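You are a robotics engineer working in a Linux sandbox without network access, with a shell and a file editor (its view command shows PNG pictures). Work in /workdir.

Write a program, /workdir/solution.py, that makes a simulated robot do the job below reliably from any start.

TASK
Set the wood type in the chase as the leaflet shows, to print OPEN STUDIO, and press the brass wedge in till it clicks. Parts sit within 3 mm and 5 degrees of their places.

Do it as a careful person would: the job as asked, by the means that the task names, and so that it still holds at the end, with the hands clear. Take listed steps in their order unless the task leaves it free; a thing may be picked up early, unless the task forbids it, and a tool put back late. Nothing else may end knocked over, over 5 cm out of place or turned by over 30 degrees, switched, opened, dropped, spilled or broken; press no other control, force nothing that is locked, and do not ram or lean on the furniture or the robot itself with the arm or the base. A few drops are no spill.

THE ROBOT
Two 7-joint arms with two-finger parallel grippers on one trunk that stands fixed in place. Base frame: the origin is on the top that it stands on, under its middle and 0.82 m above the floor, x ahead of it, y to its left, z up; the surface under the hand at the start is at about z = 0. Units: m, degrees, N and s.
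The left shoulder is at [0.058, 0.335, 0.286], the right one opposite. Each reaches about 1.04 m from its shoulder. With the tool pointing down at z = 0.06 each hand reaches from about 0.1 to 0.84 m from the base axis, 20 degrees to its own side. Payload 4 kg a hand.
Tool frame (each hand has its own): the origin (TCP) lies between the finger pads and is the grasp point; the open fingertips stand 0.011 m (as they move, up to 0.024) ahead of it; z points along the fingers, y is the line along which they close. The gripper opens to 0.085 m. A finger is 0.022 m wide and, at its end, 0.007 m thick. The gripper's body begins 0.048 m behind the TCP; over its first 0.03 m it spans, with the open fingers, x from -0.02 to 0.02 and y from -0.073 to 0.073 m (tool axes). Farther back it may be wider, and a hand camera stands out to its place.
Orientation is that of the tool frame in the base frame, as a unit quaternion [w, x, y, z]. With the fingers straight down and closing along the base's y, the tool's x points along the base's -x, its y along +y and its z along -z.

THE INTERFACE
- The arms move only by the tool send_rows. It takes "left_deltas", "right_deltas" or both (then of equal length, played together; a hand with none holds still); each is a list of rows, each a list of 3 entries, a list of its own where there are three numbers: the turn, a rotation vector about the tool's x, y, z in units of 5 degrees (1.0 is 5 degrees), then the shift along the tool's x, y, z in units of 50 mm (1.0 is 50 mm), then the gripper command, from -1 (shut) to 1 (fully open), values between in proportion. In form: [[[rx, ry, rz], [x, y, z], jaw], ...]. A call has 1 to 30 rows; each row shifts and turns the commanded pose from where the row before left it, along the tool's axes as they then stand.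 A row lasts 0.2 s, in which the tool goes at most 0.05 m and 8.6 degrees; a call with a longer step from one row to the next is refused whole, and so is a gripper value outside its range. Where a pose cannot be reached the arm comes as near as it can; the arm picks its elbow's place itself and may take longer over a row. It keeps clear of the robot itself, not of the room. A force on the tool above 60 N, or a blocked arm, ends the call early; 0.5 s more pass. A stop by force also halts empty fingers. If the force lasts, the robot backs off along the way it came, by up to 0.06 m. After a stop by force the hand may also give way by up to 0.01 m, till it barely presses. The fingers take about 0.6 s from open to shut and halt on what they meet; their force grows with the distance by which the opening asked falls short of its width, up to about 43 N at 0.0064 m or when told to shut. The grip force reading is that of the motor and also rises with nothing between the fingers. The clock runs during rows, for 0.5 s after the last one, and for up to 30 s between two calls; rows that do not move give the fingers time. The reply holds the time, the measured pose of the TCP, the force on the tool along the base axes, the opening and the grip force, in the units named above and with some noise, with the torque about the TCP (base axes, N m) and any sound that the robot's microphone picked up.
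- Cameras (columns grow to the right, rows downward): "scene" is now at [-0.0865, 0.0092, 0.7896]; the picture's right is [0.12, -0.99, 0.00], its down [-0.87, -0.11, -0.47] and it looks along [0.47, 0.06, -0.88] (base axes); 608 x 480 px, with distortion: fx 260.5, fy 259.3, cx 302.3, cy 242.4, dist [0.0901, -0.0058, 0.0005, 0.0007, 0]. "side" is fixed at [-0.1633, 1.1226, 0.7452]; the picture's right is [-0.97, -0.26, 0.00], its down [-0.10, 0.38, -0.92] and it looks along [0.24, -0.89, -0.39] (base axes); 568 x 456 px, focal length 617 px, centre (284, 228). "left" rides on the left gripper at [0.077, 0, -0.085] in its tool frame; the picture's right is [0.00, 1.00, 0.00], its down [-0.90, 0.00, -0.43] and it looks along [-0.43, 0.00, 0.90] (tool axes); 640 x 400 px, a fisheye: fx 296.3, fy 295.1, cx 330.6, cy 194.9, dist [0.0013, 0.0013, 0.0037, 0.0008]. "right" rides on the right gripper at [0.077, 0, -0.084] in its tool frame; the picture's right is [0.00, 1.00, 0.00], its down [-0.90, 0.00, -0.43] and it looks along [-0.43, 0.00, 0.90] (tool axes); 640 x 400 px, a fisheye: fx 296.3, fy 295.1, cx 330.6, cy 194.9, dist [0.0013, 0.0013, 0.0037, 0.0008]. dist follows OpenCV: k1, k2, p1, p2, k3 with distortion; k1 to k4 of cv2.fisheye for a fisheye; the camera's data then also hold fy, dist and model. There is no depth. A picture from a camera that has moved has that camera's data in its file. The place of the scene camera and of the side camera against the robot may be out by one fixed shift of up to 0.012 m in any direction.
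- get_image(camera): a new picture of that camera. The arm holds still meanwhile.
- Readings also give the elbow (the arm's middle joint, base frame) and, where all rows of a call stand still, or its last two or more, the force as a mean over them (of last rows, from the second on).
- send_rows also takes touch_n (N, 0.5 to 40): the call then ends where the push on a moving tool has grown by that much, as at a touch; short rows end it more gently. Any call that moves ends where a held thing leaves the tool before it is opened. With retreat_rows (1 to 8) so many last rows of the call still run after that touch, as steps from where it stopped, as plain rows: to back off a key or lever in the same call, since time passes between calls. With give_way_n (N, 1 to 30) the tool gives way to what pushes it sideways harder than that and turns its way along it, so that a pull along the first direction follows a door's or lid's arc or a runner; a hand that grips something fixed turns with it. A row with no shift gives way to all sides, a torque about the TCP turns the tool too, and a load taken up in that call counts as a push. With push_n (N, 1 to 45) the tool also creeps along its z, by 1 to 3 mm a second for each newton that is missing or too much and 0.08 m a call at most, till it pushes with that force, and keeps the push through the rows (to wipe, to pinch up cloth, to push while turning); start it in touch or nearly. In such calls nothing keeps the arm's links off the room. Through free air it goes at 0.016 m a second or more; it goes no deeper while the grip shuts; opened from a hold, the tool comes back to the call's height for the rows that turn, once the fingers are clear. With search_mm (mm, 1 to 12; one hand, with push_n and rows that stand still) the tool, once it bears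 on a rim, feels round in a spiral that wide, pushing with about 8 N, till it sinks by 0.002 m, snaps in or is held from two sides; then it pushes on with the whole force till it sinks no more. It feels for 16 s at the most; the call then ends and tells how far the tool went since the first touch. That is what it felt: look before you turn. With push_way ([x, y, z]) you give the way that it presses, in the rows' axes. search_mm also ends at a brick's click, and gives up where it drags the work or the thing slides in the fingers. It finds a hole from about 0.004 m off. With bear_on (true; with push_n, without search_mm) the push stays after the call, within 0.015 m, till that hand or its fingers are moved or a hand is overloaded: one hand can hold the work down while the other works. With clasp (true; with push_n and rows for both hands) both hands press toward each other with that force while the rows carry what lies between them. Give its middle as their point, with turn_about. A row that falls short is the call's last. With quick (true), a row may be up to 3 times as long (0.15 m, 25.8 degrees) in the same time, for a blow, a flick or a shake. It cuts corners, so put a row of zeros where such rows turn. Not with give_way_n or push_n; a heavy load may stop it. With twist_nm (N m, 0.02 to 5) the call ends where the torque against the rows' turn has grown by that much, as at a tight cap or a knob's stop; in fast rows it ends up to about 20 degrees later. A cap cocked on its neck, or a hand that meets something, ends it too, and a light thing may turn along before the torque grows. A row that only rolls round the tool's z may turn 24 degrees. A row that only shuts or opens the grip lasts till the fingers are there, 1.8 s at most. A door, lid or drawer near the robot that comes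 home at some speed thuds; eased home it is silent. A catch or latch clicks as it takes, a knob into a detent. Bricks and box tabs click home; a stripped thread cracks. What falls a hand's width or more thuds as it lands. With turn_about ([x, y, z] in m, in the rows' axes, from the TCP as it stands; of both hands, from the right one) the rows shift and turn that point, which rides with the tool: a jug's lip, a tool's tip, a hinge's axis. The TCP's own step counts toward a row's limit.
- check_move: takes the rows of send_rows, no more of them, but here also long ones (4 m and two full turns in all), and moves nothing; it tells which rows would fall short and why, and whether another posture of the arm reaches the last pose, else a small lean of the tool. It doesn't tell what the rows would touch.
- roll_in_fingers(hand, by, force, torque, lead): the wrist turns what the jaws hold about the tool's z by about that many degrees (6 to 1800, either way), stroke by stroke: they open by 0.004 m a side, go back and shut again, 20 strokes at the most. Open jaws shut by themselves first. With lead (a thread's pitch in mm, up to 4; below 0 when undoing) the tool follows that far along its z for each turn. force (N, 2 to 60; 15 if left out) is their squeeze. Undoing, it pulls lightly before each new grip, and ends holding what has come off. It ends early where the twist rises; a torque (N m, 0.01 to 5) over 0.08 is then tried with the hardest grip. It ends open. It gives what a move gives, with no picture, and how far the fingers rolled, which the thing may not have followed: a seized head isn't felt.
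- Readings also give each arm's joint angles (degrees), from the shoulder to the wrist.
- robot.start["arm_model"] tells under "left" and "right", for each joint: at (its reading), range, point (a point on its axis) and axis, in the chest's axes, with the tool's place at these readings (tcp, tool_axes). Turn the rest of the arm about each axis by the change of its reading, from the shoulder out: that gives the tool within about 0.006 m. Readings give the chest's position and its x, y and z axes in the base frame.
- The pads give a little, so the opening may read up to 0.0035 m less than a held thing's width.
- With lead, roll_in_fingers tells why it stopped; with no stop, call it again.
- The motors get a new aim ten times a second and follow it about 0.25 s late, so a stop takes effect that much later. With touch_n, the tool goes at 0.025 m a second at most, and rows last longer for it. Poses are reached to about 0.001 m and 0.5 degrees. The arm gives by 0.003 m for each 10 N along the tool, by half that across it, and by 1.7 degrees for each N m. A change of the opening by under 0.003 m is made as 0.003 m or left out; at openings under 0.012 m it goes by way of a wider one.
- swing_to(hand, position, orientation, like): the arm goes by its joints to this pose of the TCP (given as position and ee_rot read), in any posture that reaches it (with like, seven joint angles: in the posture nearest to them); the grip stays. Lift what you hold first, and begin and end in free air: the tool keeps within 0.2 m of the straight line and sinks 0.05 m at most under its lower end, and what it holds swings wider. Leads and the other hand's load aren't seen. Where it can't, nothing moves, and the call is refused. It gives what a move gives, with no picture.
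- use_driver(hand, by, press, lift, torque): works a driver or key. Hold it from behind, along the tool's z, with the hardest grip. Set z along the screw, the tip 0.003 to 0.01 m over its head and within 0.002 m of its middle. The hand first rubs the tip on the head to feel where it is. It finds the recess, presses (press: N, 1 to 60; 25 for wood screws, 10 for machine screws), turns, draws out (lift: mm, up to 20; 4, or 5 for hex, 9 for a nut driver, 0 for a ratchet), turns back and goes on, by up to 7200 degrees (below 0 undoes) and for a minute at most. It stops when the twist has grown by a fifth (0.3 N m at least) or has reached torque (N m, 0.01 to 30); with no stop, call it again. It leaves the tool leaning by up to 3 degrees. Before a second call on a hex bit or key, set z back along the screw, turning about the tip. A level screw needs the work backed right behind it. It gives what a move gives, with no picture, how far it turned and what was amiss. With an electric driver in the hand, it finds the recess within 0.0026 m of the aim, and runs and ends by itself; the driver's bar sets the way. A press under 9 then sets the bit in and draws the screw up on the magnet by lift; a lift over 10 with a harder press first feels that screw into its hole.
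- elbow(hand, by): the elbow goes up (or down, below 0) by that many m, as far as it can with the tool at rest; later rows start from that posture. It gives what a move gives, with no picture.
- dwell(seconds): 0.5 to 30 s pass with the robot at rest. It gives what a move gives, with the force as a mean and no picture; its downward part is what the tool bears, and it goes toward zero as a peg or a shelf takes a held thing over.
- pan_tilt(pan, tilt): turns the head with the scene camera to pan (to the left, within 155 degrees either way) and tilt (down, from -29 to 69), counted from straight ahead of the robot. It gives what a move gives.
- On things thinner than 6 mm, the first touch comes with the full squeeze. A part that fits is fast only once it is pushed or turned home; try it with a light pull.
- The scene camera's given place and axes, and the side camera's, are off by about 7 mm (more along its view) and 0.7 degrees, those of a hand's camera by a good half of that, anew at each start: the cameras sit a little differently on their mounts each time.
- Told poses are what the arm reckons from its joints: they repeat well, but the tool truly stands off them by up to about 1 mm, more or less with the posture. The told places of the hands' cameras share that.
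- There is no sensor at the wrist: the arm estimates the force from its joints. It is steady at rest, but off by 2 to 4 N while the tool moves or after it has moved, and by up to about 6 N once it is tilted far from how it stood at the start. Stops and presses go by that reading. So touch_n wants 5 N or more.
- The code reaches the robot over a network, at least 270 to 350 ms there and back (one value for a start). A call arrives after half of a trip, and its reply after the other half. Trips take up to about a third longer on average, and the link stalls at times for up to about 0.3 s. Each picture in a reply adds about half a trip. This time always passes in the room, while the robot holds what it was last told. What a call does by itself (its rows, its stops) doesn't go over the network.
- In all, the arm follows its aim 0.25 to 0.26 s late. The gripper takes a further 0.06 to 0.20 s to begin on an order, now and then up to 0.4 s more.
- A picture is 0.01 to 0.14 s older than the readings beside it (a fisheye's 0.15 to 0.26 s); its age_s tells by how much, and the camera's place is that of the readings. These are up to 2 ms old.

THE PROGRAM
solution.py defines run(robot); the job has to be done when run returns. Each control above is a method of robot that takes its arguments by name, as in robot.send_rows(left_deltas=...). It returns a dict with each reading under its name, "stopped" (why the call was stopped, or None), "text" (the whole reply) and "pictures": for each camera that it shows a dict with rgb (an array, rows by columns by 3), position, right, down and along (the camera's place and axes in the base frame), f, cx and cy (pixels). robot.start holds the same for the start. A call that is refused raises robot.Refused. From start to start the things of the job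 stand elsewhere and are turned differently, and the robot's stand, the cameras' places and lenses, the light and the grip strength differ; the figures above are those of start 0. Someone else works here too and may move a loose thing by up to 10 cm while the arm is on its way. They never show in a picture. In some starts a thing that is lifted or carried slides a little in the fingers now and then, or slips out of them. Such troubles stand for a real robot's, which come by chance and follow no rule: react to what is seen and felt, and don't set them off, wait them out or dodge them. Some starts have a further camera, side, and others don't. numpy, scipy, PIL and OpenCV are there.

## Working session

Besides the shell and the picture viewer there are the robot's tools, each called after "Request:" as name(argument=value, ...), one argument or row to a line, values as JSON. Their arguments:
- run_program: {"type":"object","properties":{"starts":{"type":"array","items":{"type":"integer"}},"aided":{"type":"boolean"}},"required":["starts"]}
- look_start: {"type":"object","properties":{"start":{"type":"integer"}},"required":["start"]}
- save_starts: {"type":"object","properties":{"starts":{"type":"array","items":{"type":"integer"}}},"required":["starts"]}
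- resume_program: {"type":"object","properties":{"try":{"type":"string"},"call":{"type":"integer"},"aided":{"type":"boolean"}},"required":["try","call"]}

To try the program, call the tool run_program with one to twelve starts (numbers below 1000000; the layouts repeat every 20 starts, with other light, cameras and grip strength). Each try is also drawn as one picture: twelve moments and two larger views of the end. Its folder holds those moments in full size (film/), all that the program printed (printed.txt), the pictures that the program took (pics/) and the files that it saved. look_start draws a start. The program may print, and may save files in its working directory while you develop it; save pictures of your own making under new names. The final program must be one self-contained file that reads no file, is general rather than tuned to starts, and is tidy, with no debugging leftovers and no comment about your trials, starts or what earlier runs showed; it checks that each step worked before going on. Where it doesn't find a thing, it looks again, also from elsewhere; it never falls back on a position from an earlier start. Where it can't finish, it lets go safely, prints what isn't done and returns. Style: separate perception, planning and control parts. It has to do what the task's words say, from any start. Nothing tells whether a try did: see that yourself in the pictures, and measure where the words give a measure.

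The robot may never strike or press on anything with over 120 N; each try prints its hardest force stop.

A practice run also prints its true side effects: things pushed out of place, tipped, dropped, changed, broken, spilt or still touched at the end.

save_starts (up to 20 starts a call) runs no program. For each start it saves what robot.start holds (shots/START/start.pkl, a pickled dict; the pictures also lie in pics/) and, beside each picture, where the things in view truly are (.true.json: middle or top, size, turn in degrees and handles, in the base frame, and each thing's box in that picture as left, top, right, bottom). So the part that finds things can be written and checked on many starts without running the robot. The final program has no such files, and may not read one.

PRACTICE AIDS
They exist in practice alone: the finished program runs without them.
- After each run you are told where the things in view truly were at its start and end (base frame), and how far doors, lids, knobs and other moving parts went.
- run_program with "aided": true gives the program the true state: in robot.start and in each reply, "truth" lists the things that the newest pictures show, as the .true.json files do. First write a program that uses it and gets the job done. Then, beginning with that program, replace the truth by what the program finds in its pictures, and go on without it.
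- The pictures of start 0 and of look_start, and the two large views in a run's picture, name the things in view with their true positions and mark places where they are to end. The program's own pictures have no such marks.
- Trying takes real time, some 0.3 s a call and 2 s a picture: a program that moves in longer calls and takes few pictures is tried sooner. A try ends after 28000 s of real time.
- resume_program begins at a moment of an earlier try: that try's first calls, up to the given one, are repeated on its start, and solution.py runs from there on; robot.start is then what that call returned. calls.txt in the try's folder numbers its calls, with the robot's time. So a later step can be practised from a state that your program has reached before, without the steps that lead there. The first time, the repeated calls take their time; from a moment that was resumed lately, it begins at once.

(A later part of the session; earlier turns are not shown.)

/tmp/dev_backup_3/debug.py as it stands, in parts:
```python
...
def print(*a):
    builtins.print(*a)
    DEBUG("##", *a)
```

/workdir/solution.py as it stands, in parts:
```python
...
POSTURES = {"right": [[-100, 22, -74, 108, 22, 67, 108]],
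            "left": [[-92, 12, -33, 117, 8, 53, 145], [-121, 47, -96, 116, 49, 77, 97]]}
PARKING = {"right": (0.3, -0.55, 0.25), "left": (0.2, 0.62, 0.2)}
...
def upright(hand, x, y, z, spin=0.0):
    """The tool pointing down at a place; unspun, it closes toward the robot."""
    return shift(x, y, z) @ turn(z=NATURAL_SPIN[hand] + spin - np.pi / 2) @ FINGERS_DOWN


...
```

```bash
cd /workdir/runs/018_start29 && n=$(grep -n '## I is set' debug.txt | cut -d: -f1); tail -n +$n debug.txt | grep -v '^move\|^refit' | awk '$NF!="r0.00"' | cut -c1-140 | head -40; echo; cd ../018_start101; n=$(grep -n '## moving spacer' debug.txt | sed -n 4p | cut -d: -f1); tail -n +$((n-12)) debug.txt | grep -v '^refit' | awk '$NF!="r0.00"' | cut -c1-200 | head -40
```

```text
## I is set
check right every row is in reach
chase [250.9 95.8 25.7] yaw -92.41 tilt 0.0 s0.87
hit O [287.3 26.1 29.7] yaw -92.00 tilt 0.0 s0.98 ncc0.00 r1.53
hit P [288.5 56.2 29.6] yaw -92.44 tilt 0.0 s0.99 ncc0.00 r1.55
hit E [289.7 86.2 29.7] yaw -92.40 tilt 0.0 s1.00 ncc0.00 r1.55
hit N [290.9 116.4 29.7] yaw -92.36 tilt 0.0 s1.00 ncc0.00 r1.56
hit S [230.6 28.3 29.6] yaw -92.29 tilt 0.0 s0.95 ncc0.00 r1.50
hit T [232.1 58.5 29.6] yaw -92.42 tilt 0.0 s0.99 ncc0.00 r1.52
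hit U [233.3 88.5 29.6] yaw -92.24 tilt 0.0 s0.93 ncc0.00 r1.49
hit D [234.5 119.4 29.6] yaw -92.66 tilt 0.0 s0.85 ncc0.00 r1.47
hit I [234.9 142.6 29.6] yaw -92.92 tilt 0.0 s0.95 ncc0.00 r1.31
hit E [289.8 86.2 29.8] yaw -91.95 tilt 0.0 s1.00 ncc0.81 r1.47
hit P [288.5 56.3 29.8] yaw -92.06 tilt 0.0 s0.99 ncc0.81 r1.47
hit T [232.1 58.6 29.7] yaw -91.98 tilt 0.0 s0.98 ncc0.79 r1.43
hit U [233.4 88.5 29.7] yaw -91.78 tilt 0.0 s0.93 ncc0.77 r1.41
hit N [291.0 116.3 29.7] yaw 88.00 tilt 0.0 s0.97 ncc0.77 r1.46
hit I [234.7 142.6 29.6] yaw 87.50 tilt 0.0 s0.97 ncc0.77 r1.25
hit O [287.2 26.2 29.8] yaw 88.84 tilt 0.0 s0.98 ncc0.75 r1.45
hit D [234.5 119.3 29.6] yaw -92.28 tilt 0.0 s0.84 ncc0.75 r1.39
hit D [287.2 26.3 29.8] yaw -91.02 tilt 0.0 s0.86 ncc0.73 r1.35
hit O [234.6 119.3 29.6] yaw 88.01 tilt 0.0 s0.73 ncc0.70 r1.26
hit D [287.2 26.2 29.8] yaw 89.11 tilt 0.0 s0.91 ncc0.70 r1.36
hit D [234.6 119.3 29.6] yaw 88.01 tilt 0.0 s0.65 ncc0.68 r1.15
hit S [230.6 28.4 29.7] yaw 88.43 tilt 0.0 s0.97 ncc0.68 r1.42
hit D [233.4 88.5 29.7] yaw -92.09 tilt 0.0 s0.70 ncc0.66 r1.14
hit D [233.4 88.5 29.7] yaw 88.35 tilt 0.0 s0.69 ncc0.66 r1.11
hit T [224.6 58.7 29.6] yaw 88.84 tilt 0.0 s0.66 ncc0.66 r1.04
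hit O [233.4 88.5 29.7] yaw 88.18 tilt 0.0 s0.68 ncc0.64 r1.11
hit U [241.2 88.2 29.8] yaw 88.25 tilt 0.0 s0.56 ncc0.64 r1.09
hit U [287.3 26.3 29.8] yaw -90.58 tilt 0.0 s0.82 ncc0.63 r1.17
hit U [287.3 26.2 29.8] yaw 88.86 tilt 0.0 s0.84 ncc0.63 r1.19
hit L [262.6 57.2 29.7] yaw -91.58 tilt 0.0 s0.50 ncc0.59 r0.93
hit U [232.6 68.6 29.6] yaw 88.35 tilt 0.0 s0.56 ncc0.58 r1.10
hit U [231.5 48.4 29.7] yaw 88.85 tilt 0.0 s0.74 ncc0.53 r1.13
hit spacer [292.3 152.8 29.7] yaw -92.27 tilt 0.0 s0.97 ncc0.00 r1.05
hit spacer [292.4 153.4 29.6] yaw 88.34 tilt 0.0 s0.98 ncc0.71 r0.98
hit spacer [290.4 151.5 29.7] yaw -1.74 tilt 0.0 s1.00 ncc0.64 r1.00
check left every row is in reach
hit L [331.9 313.2 26.0] yaw -91.06 tilt 0.0 s0.80 ncc0.00 r1.40

move 937.0 l [269.3, 287.9, 150.5] e[0.0, 0.4, 0.5] F[-1.1, 1.2, -0.7] w85.3 elbow 0.075   J[-51, 49, -105, 138, 51, 69, 52] E[0.24, 0.58, 0.57]
move 938.8 l [241.1, 421.0, 170.9] e[-0.5, 0.5, 0.9] F[-0.9, -0.2, 1.3] w85.3    J[-86, 58, -117, 137, 49, 83, 62] E[0.07, 0.68, 0.52]
move 940.3 l [241.3, 420.9, 171.0] e[-0.3, 0.4, 1.0] F[-0.7, 0.7, 1.5] w85.3 elbow 0.048   J[-91, 50, -112, 137, 48, 75, 70] E[0.04, 0.65, 0.56]
move 942.9 l [199.8, 621.1, 200.5] e[-0.2, 1.1, 0.5] F[-0.9, -0.2, 0.2] w85.3    J[-116, 61, -108, 116, 56, 92, 85] E[-0.11, 0.65, 0.49]
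uneasy right
plan right 0.16593472608705329 [-0.  0.] [-0.  0.] 0 [332.   3.  26.]
uneasy right
plan left 0.1659347260870463 [ 0. -0.] [-0.  0.] 0 [332.   3.  26.]
move 944.6 r [300.2, -549.8, 249.8] e[0.1, 0.1, -0.2] F[1.3, -0.4, -0.3] w85.3    J[-7, 7, 40, 112, 175, -63, -41] E[0.11, -0.34, 0.7]
move 945.8 r [300.2, -549.8, 249.8] e[0.2, 0.2, -0.2] F[1.3, -0.4, -0.1] w85.3    J[-7, 7, 40, 112, 175, -63, -41] E[0.11, -0.34, 0.7]
move 946.9 r [300.2, -549.8, 249.8] e[0.2, 0.2, -0.2] F[1.5, -0.3, -0.1] w85.3    J[-7, 7, 40, 112, 175, -63, -41] E[0.11, -0.34, 0.7]
check left every row is in reach
## moving spacer to a better place
move 949.5 l [235.0, 453.8, 175.3] e[0.2, -0.5, 0.1] F[-1.7, -0.1, 1.1] w64.1    J[-101, 47, -109, 135, 47, 72, 55] E[-0.01, 0.62, 0.58]
move 951.1 l [235.1, 454.2, 175.4] e[0.3, -0.1, 0.2] F[-1.6, 0.6, 1.4] w64.1 elbow -0.063   J[-94, 58, -116, 134, 50, 83, 44] E[0.02, 0.68, 0.52]
move 952.6 l [256.5, 354.5, 160.2] e[0.7, -0.1, 0.1] F[-1.1, -0.3, 0.4] w64.1    J[-73, 45, -108, 139, 47, 68, 26] E[0.13, 0.61, 0.59]
move 954.5 l [256.3, 354.6, 160.0] e[0.5, 0.0, -0.1] F[-0.9, 1.3, 0.4] w64.1 elbow -0.073   J[-66, 58, -116, 139, 51, 81, 12] E[0.19, 0.66, 0.51]
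move 956.2 l [284.7, 221.3, 139.3] e[1.0, -0.3, -0.8] F[0.7, 1.0, 2.0] w64.1    J[-32, 50, -97, 133, 55, 68, -6] E[0.32, 0.51, 0.56]
move 957.9 l [284.6, 221.7, 139.0] e[0.9, 0.1, -1.1] F[-0.8, 0.9, 2.5] w64.1 elbow -0.063   J[-30, 60, -105, 134, 58, 79, -15] E[0.37, 0.52, 0.5]
move 960.4 l [333.6, -11.2, 103.2] e[1.0, -0.0, -1.8] F[-0.3, 1.3, -0.6] w64.1    J[9, 66, -84, 104, 67, 79, -20] E[0.44, 0.28, 0.47]
hit spacer [333.3 -11.6 26.3] yaw -88.97 tilt 0.0 s0.94 ncc0.00 r1.02
hit spacer [333.3 -11.4 25.8] yaw 90.97 tilt 0.0 s0.95 ncc0.84 r0.95
move 962.8 l [333.8, -10.9, 77.6] e[0.5, 0.7, -1.4] F[-0.2, 1.2, 1.1] w53.9    J[9, 67, -82, 105, 70, 77, -21] E[0.44, 0.28, 0.45]
move 964.9 l [333.4, -11.7, 52.8] e[0.1, -0.1, -0.2] F[-1.4, 0.0, -0.5] w53.9 {'touch_n': 7}   J[10, 70, -79, 105, 72, 75, -23] E[0.45, 0.27, 0.44]
move 966.3 l [333.7, -12.0, 53.0] e[0.4, -0.4, 0.0] F[-1.4, -0.1, -0.2] w40.0    J[10, 70, -79, 105, 72, 75, -23] E[0.45, 0.27, 0.44]
move 968.0 l [333.4, -11.6, 105.2] e[0.1, 0.0, 0.2] F[-1.1, 1.0, 0.3] w40.0    J[9, 65, -84, 103, 67, 79, -20] E[0.44, 0.28, 0.47]
move 969.3 l [332.4, 2.8, 105.4] e[0.6, -0.6, 0.4] F[-0.8, 0.8, -0.4] w40.0    J[7, 65, -84, 105, 66, 79, -20] E[0.44, 0.29, 0.47]
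held spacer [0.0, -0.3, 0.2, 0.0, -0.1, -0.1] s0.87 #0
move 971.3 l [332.2, 3.0, 78.0] e[0.2, -0.4, -0.6] F[-0.3, 0.6, 0.9] w40.0    J[8, 67, -82, 107, 70, 77, -22] E[0.44, 0.29, 0.45]
move 973.4 l [332.5, 3.3, 52.8] e[0.5, -0.1, 0.7] F[-0.6, 1.2, 2.7] w40.0 {'touch_n': 7}   J[8, 70, -80, 108, 73, 75, -23] E[0.45, 0.28, 0.44]
move 974.7 l [332.3, 3.1, 51.6] e[0.3, -0.3, -0.5] F[0.1, 0.6, 0.8] w53.9    J[8, 70, -80, 108, 73, 75, -23] E[0.45, 0.28, 0.44]
move 976.2 l [332.0, 3.0, 74.1] e[0.0, -0.4, 0.0] F[-0.2, 0.9, -0.4] w53.9    J[8, 67, -82, 107, 70, 76, -22] E[0.44, 0.29, 0.45]
move 979.0 l [273.6, 277.9, 148.1] e[0.3, 0.5, 0.9] F[-0.4, 0.4, -0.2] w84.7    J[-42, 61, -112, 137, 55, 82, -9] E[0.32, 0.59, 0.49]
move 980.7 l [273.9, 277.1, 148.2] e[0.6, -0.3, 1.0] F[-0.3, 0.5, 0.1] w84.7 elbow 0.071   J[-47, 52, -105, 137, 53, 72, 0] E[0.27, 0.58, 0.55]
move 982.1 l [259.4, 345.8, 158.3] e[0.8, -0.1, 0.5] F[-1.4, 1.2, 0.1] w84.7    J[-64, 57, -114, 139, 51, 79, 12] E[0.2, 0.65, 0.52]
move 983.7 l [259.2, 345.8, 159.2] e[0.6, -0.1, 1.4] F[-1.9, 0.5, 0.2] w84.7 elbow 0.054   J[-70, 47, -108, 139, 48, 69, 22] E[0.15, 0.62, 0.58]
move 985.2 l [237.3, 448.4, 174.4] e[0.6, -0.3, 0.8] F[-0.5, -0.5, 1.4] w84.7    J[-92, 59, -117, 135, 50, 84, 42] E[0.03, 0.69, 0.51]
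move 986.9 l [237.5, 448.6, 175.1] e[0.8, -0.1, 1.5] F[0.1, 0.0, 0.1] w84.7 elbow 0.067   J[-100, 46, -109, 135, 46, 71, 55] E[-0.01, 0.62, 0.58]
move 989.0 l [200.7, 620.3, 201.5] e[0.7, 0.3, 1.5] F[-1.7, 0.4, 0.4] w84.7    J[-116, 60, -108, 116, 56, 91, 85] E[-0.11, 0.65, 0.5]
uneasy right
```

```bash
cd /workdir/runs/018_start101; n=$(grep -n '^move [0-9.]* r .*J\[[-0-9]*, [-0-9]*, [-0-9]*, [-0-9]*, [-0-9]*, -' debug.txt | head -1 | cut -d: -f1); sed -n "$((n-22)),$((n+3))p" debug.txt | grep -v '^refit\|^hit' | sed 's/ F\[[^]]*\]//' | cut -c1-190; cd ../018_start29;  n=$(grep -n '## I is set' debug.txt | cut -d: -f1); tail -n +$n debug.txt | grep  '^plan\|^uneasy\|^##\|^check' | cut -c1-170 | head -24
```

```text
move 379.6 r [237.5, 11.7, 150.1] e[-0.0, -0.0, 0.1] w84.7    J[22, 36, -59, 110, 37, 56, -54] E[0.29, -0.25, 0.63]
check right every row is in reach
move 383.6 r [219.9, 11.3, 150.1] e[0.1, -0.4, 0.1] w84.7    J[18, 46, -78, 112, 50, 66, 4] E[0.35, -0.25, 0.58]
move 385.4 r [220.2, 11.4, 150.2] e[0.4, -0.3, 0.2] w84.7 elbow 0.054   J[23, 35, -62, 112, 38, 56, 17] E[0.28, -0.25, 0.63]
move 386.9 r [216.0, 11.4, 150.4] e[-0.3, -0.3, 0.4] w84.7    J[22, 37, -65, 112, 41, 57, 29] E[0.3, -0.25, 0.62]
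check right every row is in reach
move 390.1 r [226.5, 82.5, 149.5] e[0.5, -0.0, -0.5] w84.7    J[29, 48, -69, 99, 48, 68, 59] E[0.34, -0.19, 0.57]
box 4 [227.    2.6  46.8] 0.67
relief [(88, 11), (88, 16), (92, 294), (92, -206)]
## P lies tilted by 92 degrees
plan right 20.229364003310508 [-40.   0.] [52. -0.] 0 [289. 353.  26.]
check right every row is in reach
## moving P to a better place
move 401.1 r [225.7, 22.0, 126.9] e[-1.0, 0.4, -0.1] w64.1    J[56, 56, -35, 76, 30, 99, -5] E[0.26, -0.05, 0.52]
move 402.6 r [227.4, 21.5, 111.2] e[0.7, -0.1, -0.1] w44.1    J[56, 57, -35, 76, 31, 97, -6] E[0.26, -0.04, 0.52]
move 405.5 r [227.2, 21.5, 63.0] e[0.5, -0.1, -0.3] w44.1 {'touch_n': 7}   J[56, 62, -34, 77, 33, 92, -7] E[0.27, -0.03, 0.49]
move 406.7 r [227.1, 21.4, 63.0] e[0.4, -0.2, -0.3] w29.9    J[56, 62, -34, 77, 33, 92, -7] E[0.27, -0.03, 0.49]
move 408.7 r [226.4, 21.2, 126.2] e[-0.3, -0.4, -0.8] w29.9    J[56, 56, -36, 76, 30, 98, -5] E[0.26, -0.05, 0.52]
move 411.7 r [279.7, 282.8, 127.8] e[1.1, -0.4, 0.8] w29.9    J[38, 48, -41, 97, 51, 14, -15] E[0.31, -0.15, 0.57]
move 413.5 r [279.5, 282.6, 127.0] e[0.9, -0.6, -0.0] w29.9 elbow -0.023   J[33, 52, -52, 96, 68, 21, -28] E[0.34, -0.16, 0.55]
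move 415.1 r [285.0, 309.6, 127.7] e[1.2, 0.3, 0.7] w29.9    J[42, 47, -31, 98, 78, -1, -44] E[0.29, -0.13, 0.57]
move 416.8 r [290.4, 334.9, 126.4] e[1.4, -0.6, -0.6] w29.9    J[57, 46, -6, 99, 59, -23, -34] E[0.23, -0.08, 0.58]
move 417.9 r [290.0, 335.0, 126.7] e[1.0, -0.5, -0.3] w29.9    J[57, 47, -6, 99, 58, -24, -34] E[0.23, -0.08, 0.57]
move 419.4 r [290.0, 335.5, 102.5] e[1.0, 0.0, 0.1] w29.9    J[58, 49, -4, 99, 55, -26, -30] E[0.23, -0.06, 0.56]
## I is set
check right every row is in reach
check left every row is in reach
check right right hand would fall short: row 18, 19, 20, 21 (row 18: the arm would meet the robot's body; short by 0.016 m and 0.0 degrees; another posture of the arm rea
plan right 0.09611656713425704 [0. 0.] [-0.  0.] 0 [249. -49.  26.]
check right right hand would fall short: row 18, 19, 20, 21 (row 18: the arm would meet the robot's body; short by 0.016 m and 0.0 degrees; another posture of the arm rea
plan right 6.221429820803475 [-0.  0.] [-0.  0.] 0 [249. -49.  26.]
check right right hand would fall short: row 17, 18, 19, 20, 21, 22 (row 17: the arm would meet the other arm; short by 0.015 m and 1.0 degrees; another posture of the ar
plan right 0.09611656713425704 [0. 0.] [-0.  0.] 0 [249. -49.  26.]
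check right right hand would fall short: row 14, 15, 16, 27, 28, 29, 30 (row 14: the arm would meet the robot's body; short by 0.018 m and 0.0 degrees; another posture of
plan right 6.39763228289591 [ 0. -0.] [-0.  0.] 0 [249. -49.  26.]
check right every row is in reach
## moving O to a better place
uneasy right
plan right 0.42157561104880925 [ 0. -0.] [-0.  0.] 0 [249. -49.  26.]
uneasy right
plan left 0.42157561104881625 [-0.  0.] [-0.  0.] 0 [249. -49.  26.]
check left every row is in reach
## moving O to a better place
uneasy right
plan right 0.34954414571283215 [0. 0.] [-0.  0.] 0 [249. -49.  26.]
uneasy right
plan left 0.3495441457128392 [-0. -0.] [-0.  0.] 0 [249. -49.  26.]
check left every row is in reach
```

```bash
cd /workdir/runs/018_start29; n=$(grep -n '^uneasy' debug.txt | head -1 | cut -d: -f1); grep -c uneasy debug.txt; sed -n "1,${n}p" debug.txt | grep '^move' | tail -22 | sed 's/ F\[[^]]*\]//; s/ e\[[^]]*\]//' | cut -c1-150; grep -n '^move [0-9.]* r' ../018_start101/debug.txt | awk '$2>480' | head -3 | cut -c1-160; awk '$2>480' ../018_start101/calls.txt | head -3 | cut -c1-100
```

```text
32
move 221.8 l [224.1, 487.0, 177.9] w84.9    J[-105, 60, -118, 134, 52, 83, 55] E[-0.05, 0.68, 0.5]
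move 223.5 l [223.9, 487.3, 177.8] w84.9 elbow 0.060   J[-112, 50, -111, 134, 49, 72, 66] E[-0.07, 0.62, 0.56]
move 225.3 l [199.9, 619.9, 200.2] w84.9    J[-117, 58, -105, 116, 55, 88, 88] E[-0.11, 0.64, 0.51]
move 228.0 r [264.2, -305.1, 205.6] w63.9    J[-97, 13, -113, 132, 15, 54, 65] E[0.04, -0.41, 0.7]
move 230.2 r [264.6, -305.3, 205.9] w63.9 elbow -0.041   J[-77, 28, -110, 132, 30, 62, 40] E[0.09, -0.52, 0.66]
move 234.8 r [185.0, 253.0, 103.9] w63.9    J[58, 57, -45, 67, 39, 70, -13] E[0.25, -0.04, 0.52]
move 236.9 r [184.1, 253.1, 80.1] w53.9    J[58, 59, -45, 69, 41, 68, -15] E[0.26, -0.03, 0.5]
move 238.9 r [184.5, 253.4, 53.5] w53.9 {'touch_n': 7}   J[58, 61, -44, 70, 42, 65, -16] E[0.26, -0.02, 0.49]
move 240.4 r [184.6, 253.3, 53.2] w40.0    J[58, 61, -44, 70, 42, 65, -16] E[0.26, -0.02, 0.49]
move 242.0 r [183.8, 252.8, 104.5] w40.0    J[58, 57, -45, 68, 39, 70, -14] E[0.25, -0.04, 0.52]
move 244.1 r [229.0, 171.9, 104.4] w40.0    J[31, 49, -59, 106, 64, 38, -34] E[0.33, -0.17, 0.57]
move 245.7 r [229.0, 172.3, 104.2] w48.0    J[31, 49, -59, 106, 64, 39, -33] E[0.33, -0.17, 0.56]
move 247.4 r [229.0, 172.3, 104.2] w0.0    J[31, 49, -59, 106, 64, 39, -33] E[0.33, -0.17, 0.56]
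move 248.7 r [229.1, 172.9, 127.3] w0.0    J[30, 48, -62, 105, 60, 41, -30] E[0.33, -0.19, 0.57]
move 251.5 r [228.9, 172.8, 127.3] w0.0 elbow 0.056   J[42, 37, -38, 105, 34, 29, -10] E[0.25, -0.17, 0.62]
move 254.4 r [215.6, 178.8, 210.1] w85.3    J[45, 46, -57, 75, 39, 78, 54] E[0.28, -0.12, 0.58]
move 258.2 r [228.9, 188.6, 230.1] w85.3    J[51, 42, -42, 70, 27, 78, -1] E[0.24, -0.12, 0.6]
move 262.0 r [242.5, 179.4, 210.1] w85.3    J[56, 39, -27, 74, 17, 72, -58] E[0.21, -0.12, 0.62]
move 276.2 r [226.1, 211.0, 149.6] w85.3    J[62, 44, -21, 73, 16, 65, -74] E[0.2, -0.07, 0.59]
move 279.2 r [236.2, 140.2, 150.2] w85.3    J[50, 39, -32, 88, 23, 60, -43] E[0.23, -0.13, 0.62]
move 283.5 r [215.6, 139.6, 149.7] w85.3    J[41, 46, -55, 89, 40, 66, 31] E[0.29, -0.14, 0.58]
move 286.4 r [225.2, 211.4, 149.6] w85.3    J[46, 56, -59, 72, 46, 77, 66] E[0.3, -0.09, 0.53]
525:move 605.3 r [299.4, -549.9, 250.6] e[-0.3, -0.0, 0.3] F[0.2, -0.4, 0.2] w85.3    J[-7, 6, 40, 112, 175, -63, -41] E[0.11, -0.34, 0.7]
526:move 606.5 r [299.4, -549.9, 250.6] e[-0.6, 0.1, 0.6] F[0.2, -0.4, 0.3] w85.3    J[-7, 6, 40, 112, 175, -63, -41] E[0.11, -0.34, 0.7]
527:move 607.6 r [299.4, -549.9, 250.6] e[-0.6, 0.1, 0.6] F[0.2, -0.4, 0.2] w85.3    J[-7, 6, 40, 112, 175, -63, -41] E[0.11, -0.34, 0.7]
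271 486.9 s check_move
272 489.0 s send_rows
273 490.8 s elbow
```

```bash
cd /workdir/runs/018_start29; n=$(grep -n '## I is set' debug.txt | cut -d: -f1); m=$(tail -n +$n debug.txt | grep -n '^uneasy' | head -1 | cut -d: -f1); sed -n "${n},$((n+m+14))p" debug.txt | grep '^move [0-9.]* r\|^uneasy' | tail -17 | sed 's/ F\[[^]]*\]//; s/ e\[[^]]*\]//' | cut -c1-150;  awk '$2>603' ../018_start101/calls.txt | head -4 | cut -c1-100
```

```text
move 1465.9 r [250.6, -49.4, 58.5] w30.1 {'touch_n': 7} stopped in row 6 (right hand): the force on the tool changed by as much as was asked; the comm
move 1467.2 r [250.6, -49.4, 58.4] w44.0    J[104, 53, 76, 127, -65, 59, -170] E[-0.01, 0.0, 0.54]
move 1468.7 r [250.4, -49.5, 80.4] w44.0    J[106, 50, 79, 126, -60, 60, -172] E[-0.02, -0.01, 0.55]
uneasy right
uneasy right
move 1471.0 r [250.1, -49.6, 104.9] w85.3    J[108, 48, 83, 125, -56, 63, -176] E[-0.03, -0.03, 0.56]
move 1472.1 r [253.1, -82.5, 114.1] w85.3    J[107, 47, 88, 129, -55, 64, -175] E[-0.02, -0.03, 0.57]
move 1473.2 r [256.9, -115.8, 123.5] w85.3    J[106, 49, 96, 132, -55, 68, -172] E[-0.02, -0.02, 0.56]
move 1474.3 r [259.5, -148.9, 133.6] w85.3    J[103, 52, 104, 134, -53, 73, -169] E[-0.0, -0.0, 0.54]
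move 1475.6 r [263.1, -182.9, 143.5] w85.3    J[98, 52, 110, 136, -51, 75, -166] E[0.03, 0.01, 0.54]
move 1476.7 r [266.3, -215.8, 153.1] w85.3    J[92, 53, 115, 137, -48, 78, -162] E[0.06, 0.01, 0.54]
move 1477.8 r [269.7, -249.8, 163.5] w85.3    J[87, 50, 118, 138, -45, 77, -162] E[0.09, -0.0, 0.55]
move 1478.9 r [272.9, -283.1, 172.6] w85.3    J[80, 51, 121, 138, -43, 78, -159] E[0.13, -0.01, 0.55]
move 1480.0 r [276.2, -316.4, 182.2] w85.3    J[73, 48, 122, 137, -40, 78, -159] E[0.16, -0.03, 0.56]
move 1481.1 r [280.0, -349.9, 191.8] w85.3    J[66, 46, 122, 135, -39, 77, -159] E[0.2, -0.06, 0.57]
move 1482.3 r [282.6, -382.9, 201.6] w85.3    J[58, 46, 122, 132, -39, 79, -158] E[0.24, -0.08, 0.57]
move 1483.3 r [286.1, -416.2, 211.5] w85.3    J[50, 44, 120, 129, -38, 80, -160] E[0.26, -0.11, 0.58]
338 605.3 s send_rows
339 606.5 s send_rows
340 607.6 s send_rows
341 608.2 s check_move
```

```bash
cd /workdir/runs/018_start29; grep '^move [0-9.]* r' debug.txt | awk '$2>1405 && $2<1466' | sed 's/ F\[[^]]*\]//; s/ e\[[^]]*\]//' | cut -c1-130
```

```text
move 1422.7 r [272.6, -341.6, 215.1] w63.9    J[-109, 12, -113, 129, 14, 56, 55] E[0.02, -0.4, 0.7]
move 1425.1 r [272.8, -341.9, 215.3] w63.9 elbow -0.057   J[-84, 32, -110, 129, 33, 67, 24] E[0.07, -0.55, 0.65]
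move 1426.6 r [259.4, -237.7, 198.0] w63.9    J[-64, 15, -100, 131, 19, 53, 10] E[0.09, -0.43, 0.69]
move 1428.4 r [259.5, -237.6, 197.9] w63.9 elbow -0.023   J[-57, 24, -102, 131, 28, 58, -4] E[0.14, -0.47, 0.67]
move 1433.0 r [186.3, 317.0, 104.5] w63.9    J[68, 62, -32, 47, 29, 77, -93] E[0.2, 0.01, 0.48]
move 1435.2 r [186.5, 319.9, 80.6] w44.0    J[68, 64, -33, 48, 31, 74, -95] E[0.21, 0.02, 0.47]
move 1437.3 r [186.3, 319.7, 53.9] w44.0 {'touch_n': 7}   J[68, 66, -33, 49, 31, 72, -95] E[0.21, 0.02, 0.46]
move 1439.3 r [186.5, 319.5, 54.1] w30.1    J[68, 66, -32, 50, 31, 71, -96] E[0.21, 0.02, 0.46]
move 1440.9 r [186.3, 319.6, 104.4] w30.1    J[68, 63, -33, 47, 30, 77, -94] E[0.2, 0.01, 0.48]
move 1443.7 r [210.9, 175.3, 105.2] w30.1    J[61, 43, -21, 85, 17, 55, -158] E[0.2, -0.08, 0.59]
move 1445.3 r [210.8, 175.8, 105.1] w30.1 elbow -0.017   J[55, 46, -32, 85, 27, 57, -166] E[0.24, -0.09, 0.58]
move 1446.3 r [213.1, 159.1, 104.8] w30.1    J[56, 43, -28, 88, 23, 54, -171] E[0.23, -0.1, 0.6]
move 1447.4 r [215.7, 143.6, 104.5] w30.1    J[58, 40, -22, 92, 18, 51, -174] E[0.21, -0.1, 0.61]
move 1448.5 r [218.5, 127.5, 104.8] w30.1    J[62, 37, -13, 95, 10, 48, -175] E[0.18, -0.11, 0.62]
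move 1449.7 r [221.7, 111.4, 104.9] w30.1    J[67, 35, -3, 98, 2, 46, -176] E[0.16, -0.11, 0.63]
move 1450.7 r [223.6, 95.2, 105.0] w30.1    J[73, 34, 6, 101, -5, 45, -175] E[0.13, -0.11, 0.64]
move 1451.8 r [226.8, 79.6, 104.5] w30.1    J[78, 33, 16, 104, -12, 44, -176] E[0.11, -0.11, 0.64]
move 1452.9 r [228.9, 63.5, 104.4] w30.1    J[84, 32, 25, 108, -19, 44, -175] E[0.09, -0.1, 0.64]
move 1454.0 r [231.2, 47.4, 105.1] w30.1    J[89, 32, 34, 110, -26, 45, -175] E[0.07, -0.1, 0.64]
move 1455.1 r [233.9, 31.2, 104.8] w30.1    J[94, 33, 43, 113, -32, 46, -175] E[0.05, -0.1, 0.64]
move 1456.2 r [237.5, 14.7, 104.4] w30.1    J[98, 35, 52, 116, -38, 48, -175] E[0.03, -0.09, 0.63]
move 1457.4 r [239.8, -1.0, 104.2] w30.1    J[102, 37, 60, 118, -43, 50, -176] E[0.01, -0.08, 0.62]
move 1458.5 r [243.2, -16.5, 104.5] w30.1    J[105, 40, 68, 121, -48, 53, -175] E[-0.0, -0.06, 0.61]
move 1459.6 r [245.1, -33.3, 103.8] w30.1    J[107, 44, 76, 123, -53, 58, -175] E[-0.02, -0.05, 0.59]
move 1460.7 r [247.5, -48.6, 104.1] w30.1    J[108, 48, 83, 125, -57, 63, -175] E[-0.03, -0.02, 0.56]
move 1461.8 r [247.7, -48.4, 104.2] w30.1    J[108, 48, 83, 125, -56, 63, -175] E[-0.03, -0.02, 0.56]
move 1463.6 r [251.1, -50.0, 80.9] w30.1    J[106, 50, 80, 126, -60, 61, -172] E[-0.02, -0.01, 0.55]
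move 1465.9 r [250.6, -49.4, 58.5] w30.1 {'touch_n': 7} stopped in row 6 (right hand): the force on the tool changed by as much as
```

```bash
cd /workdir/dev; awk '$2>1483 && $2<1492' ../runs/018_start29/calls.txt | head -8; cat > e9.py <<'E'

def run(robot):
    print([k for k in robot.start if k not in ("pictures",)][:30])
    r = robot.start
    print(r["right_joint angles"], r["right_position"])
    goal = upright("right", *PARKING["right"])
    x, y, z, w = Rotation.from_matrix(goal[:3, :3]).as_quat()
    try:
        r = robot.swing_to(hand="right", position=goal[:3, 3].tolist(), orientation=[w, x, y, z], like=POSTURES["right"][0])
        print(r["text"][:900])
    except robot.Refused as e:
        print("refused", e)
E
cat p[0-9]_*.py debug.py e9.py > ../solution.py
```

```text
869 1483.3 s send_rows
870 1484.5 s send_rows
871 1485.6 s send_rows
872 1486.7 s send_rows
873 1487.8 s send_rows
874 1488.9 s send_rows
875 1489.7 s check_move
876 1491.6 s send_rows
```

Request:
resume_program(
  try="018_start101",
  call=340,
  aided=true,
)

```text
start 101: the program ran to its end; ended at 618 s after 1 calls; force stops 0; side effects: none; picture: runs/019_start101/film.png
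truly, at the start (base frame, m): type chase middle [0.292, 0.147, 0.034], turned -89.0 degrees; letter o block middle [0.288, 0.367, 0.038], turned -89.0 degrees; letter p block middle [0.358, 0.498, 0.038], turned -89.0 degrees; letter e block middle [0.217, 0.301, 0.038], turned -89.0 degrees; letter n block middle [0.287, 0.432, 0.038], turned -89.0 degrees; letter s block middle [0.214, 0.496, 0.038], turned -89.0 degrees; letter t block middle [0.361, 0.303, 0.038], turned -89.0 degrees; letter u block middle [0.359, 0.433, 0.038], turned -89.0 degrees; letter d block middle [0.215, 0.431, 0.038], turned -89.0 degrees; letter i block middle [0.289, 0.302, 0.038], turned -89.0 degrees; letter o block middle [0.216, 0.366, 0.038], turned -89.0 degrees; end spacer middle [0.365, -0.027, 0.036], turned -89.0 degrees; spacing strip middle [0.291, -0.113, 0.036], turned -89.0 degrees; locking wedge middle [0.226, -0.114, 0.037], turned -89.0 degrees; type setting leaflet middle [0.518, 0.001, 0.143], turned -84.0 degrees; filbert brush middle [0.648, 0.403, 0.144], turned 126.0 degrees
truly, at the end (base frame, m): type chase middle [0.292, 0.147, 0.034], turned -89.0 degrees; letter o block middle [0.332, 0.08, 0.042], turned -89.0 degrees; letter p block middle [0.331, 0.11, 0.042], turned -89.0 degrees; letter e block middle [0.217, 0.301, 0.038], turned -89.0 degrees; letter n block middle [0.287, 0.432, 0.038], turned -89.0 degrees; letter s block middle [0.214, 0.496, 0.038], turned -89.0 degrees; letter t block middle [0.361, 0.303, 0.038], turned -89.0 degrees; letter u block middle [0.36, 0.442, 0.038], turned -96.0 degrees; letter d block middle [0.215, 0.431, 0.038], turned -89.0 degrees; letter i block middle [0.289, 0.302, 0.038], turned -89.0 degrees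; letter o block middle [0.216, 0.366, 0.038], turned -89.0 degrees; end spacer middle [0.365, -0.027, 0.036], turned -89.0 degrees; spacing strip middle [0.291, -0.113, 0.036], turned -89.0 degrees; locking wedge middle [0.226, -0.114, 0.037], turned -89.0 degrees; tube cap middle [0.238, 0.571, 0.021], turned 91.0 degrees; paint tube middle [0.238, 0.642, 0.011], turned 91.0 degrees
['stopped', 'text', 'clock', 'left_position', 'left_ee_rot', 'left_wrist_force', 'left_mean force', 'left_moment', 'left_grip_width', 'left_finger_force', 'left_joint angles', 'left_elbow', 'right_position', 'right_ee_rot', 'right_wrist_force', 'right_mean force', 'right_moment', 'right_grip_width', 'right_finger_force', 'right_joint angles', 'right_elbow', "right joints allow a turn about the tool's z of", 'chest position', 'chest axes', 'head pan, tilt', 'truth', 'arm_model']
[-6.8, 6.4, 39.9, 112.2, 175.4, -62.8, -41.3] [0.2997, -0.5499, 0.2506]
clock: 618.0
left_position: [0.2001, 0.6203, 0.1994]
left_ee_rot: [-0.001, -0.707, 0.708, -0.002]
left_wrist_force: [0.1, -0.6, 0.3]
left_moment: [0.39, -0.19, 0.03]
left_grip_width: 0.0847
left_finger_force: 0.1
left_joint angles: [-116.6, 59.8, -106.6, 115.9, 55.7, 90.1, 86.2]
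left_elbow: [-0.1141, 0.646, 0.503]
right_position: [0.3005, -0.5499, 0.2494]
right_ee_rot: [0.0, 0.707, 0.707, 0.001]
right_wrist_force: [-0.2, -1.0, -1.1]
right_moment: [0.09, -0.06, 0.01]
right_grip_width: 0.0853
right_finger_force: 0.0
right_joint angles: [-100.4, 19.5, -73.3, 109.5, 20.3, 66.0, 109.5]
right_elbow: [0.0261, -0.461, 0.6851]
chest position: [-0.0001, 0.0002, 0.2858]
chest axes: [[1.0, 0.0, 0.0], [0.0, 1.0, 0.0], [0.0, 0.0, 1.0]]
head pan, tilt: [27.9, 62.6]
```

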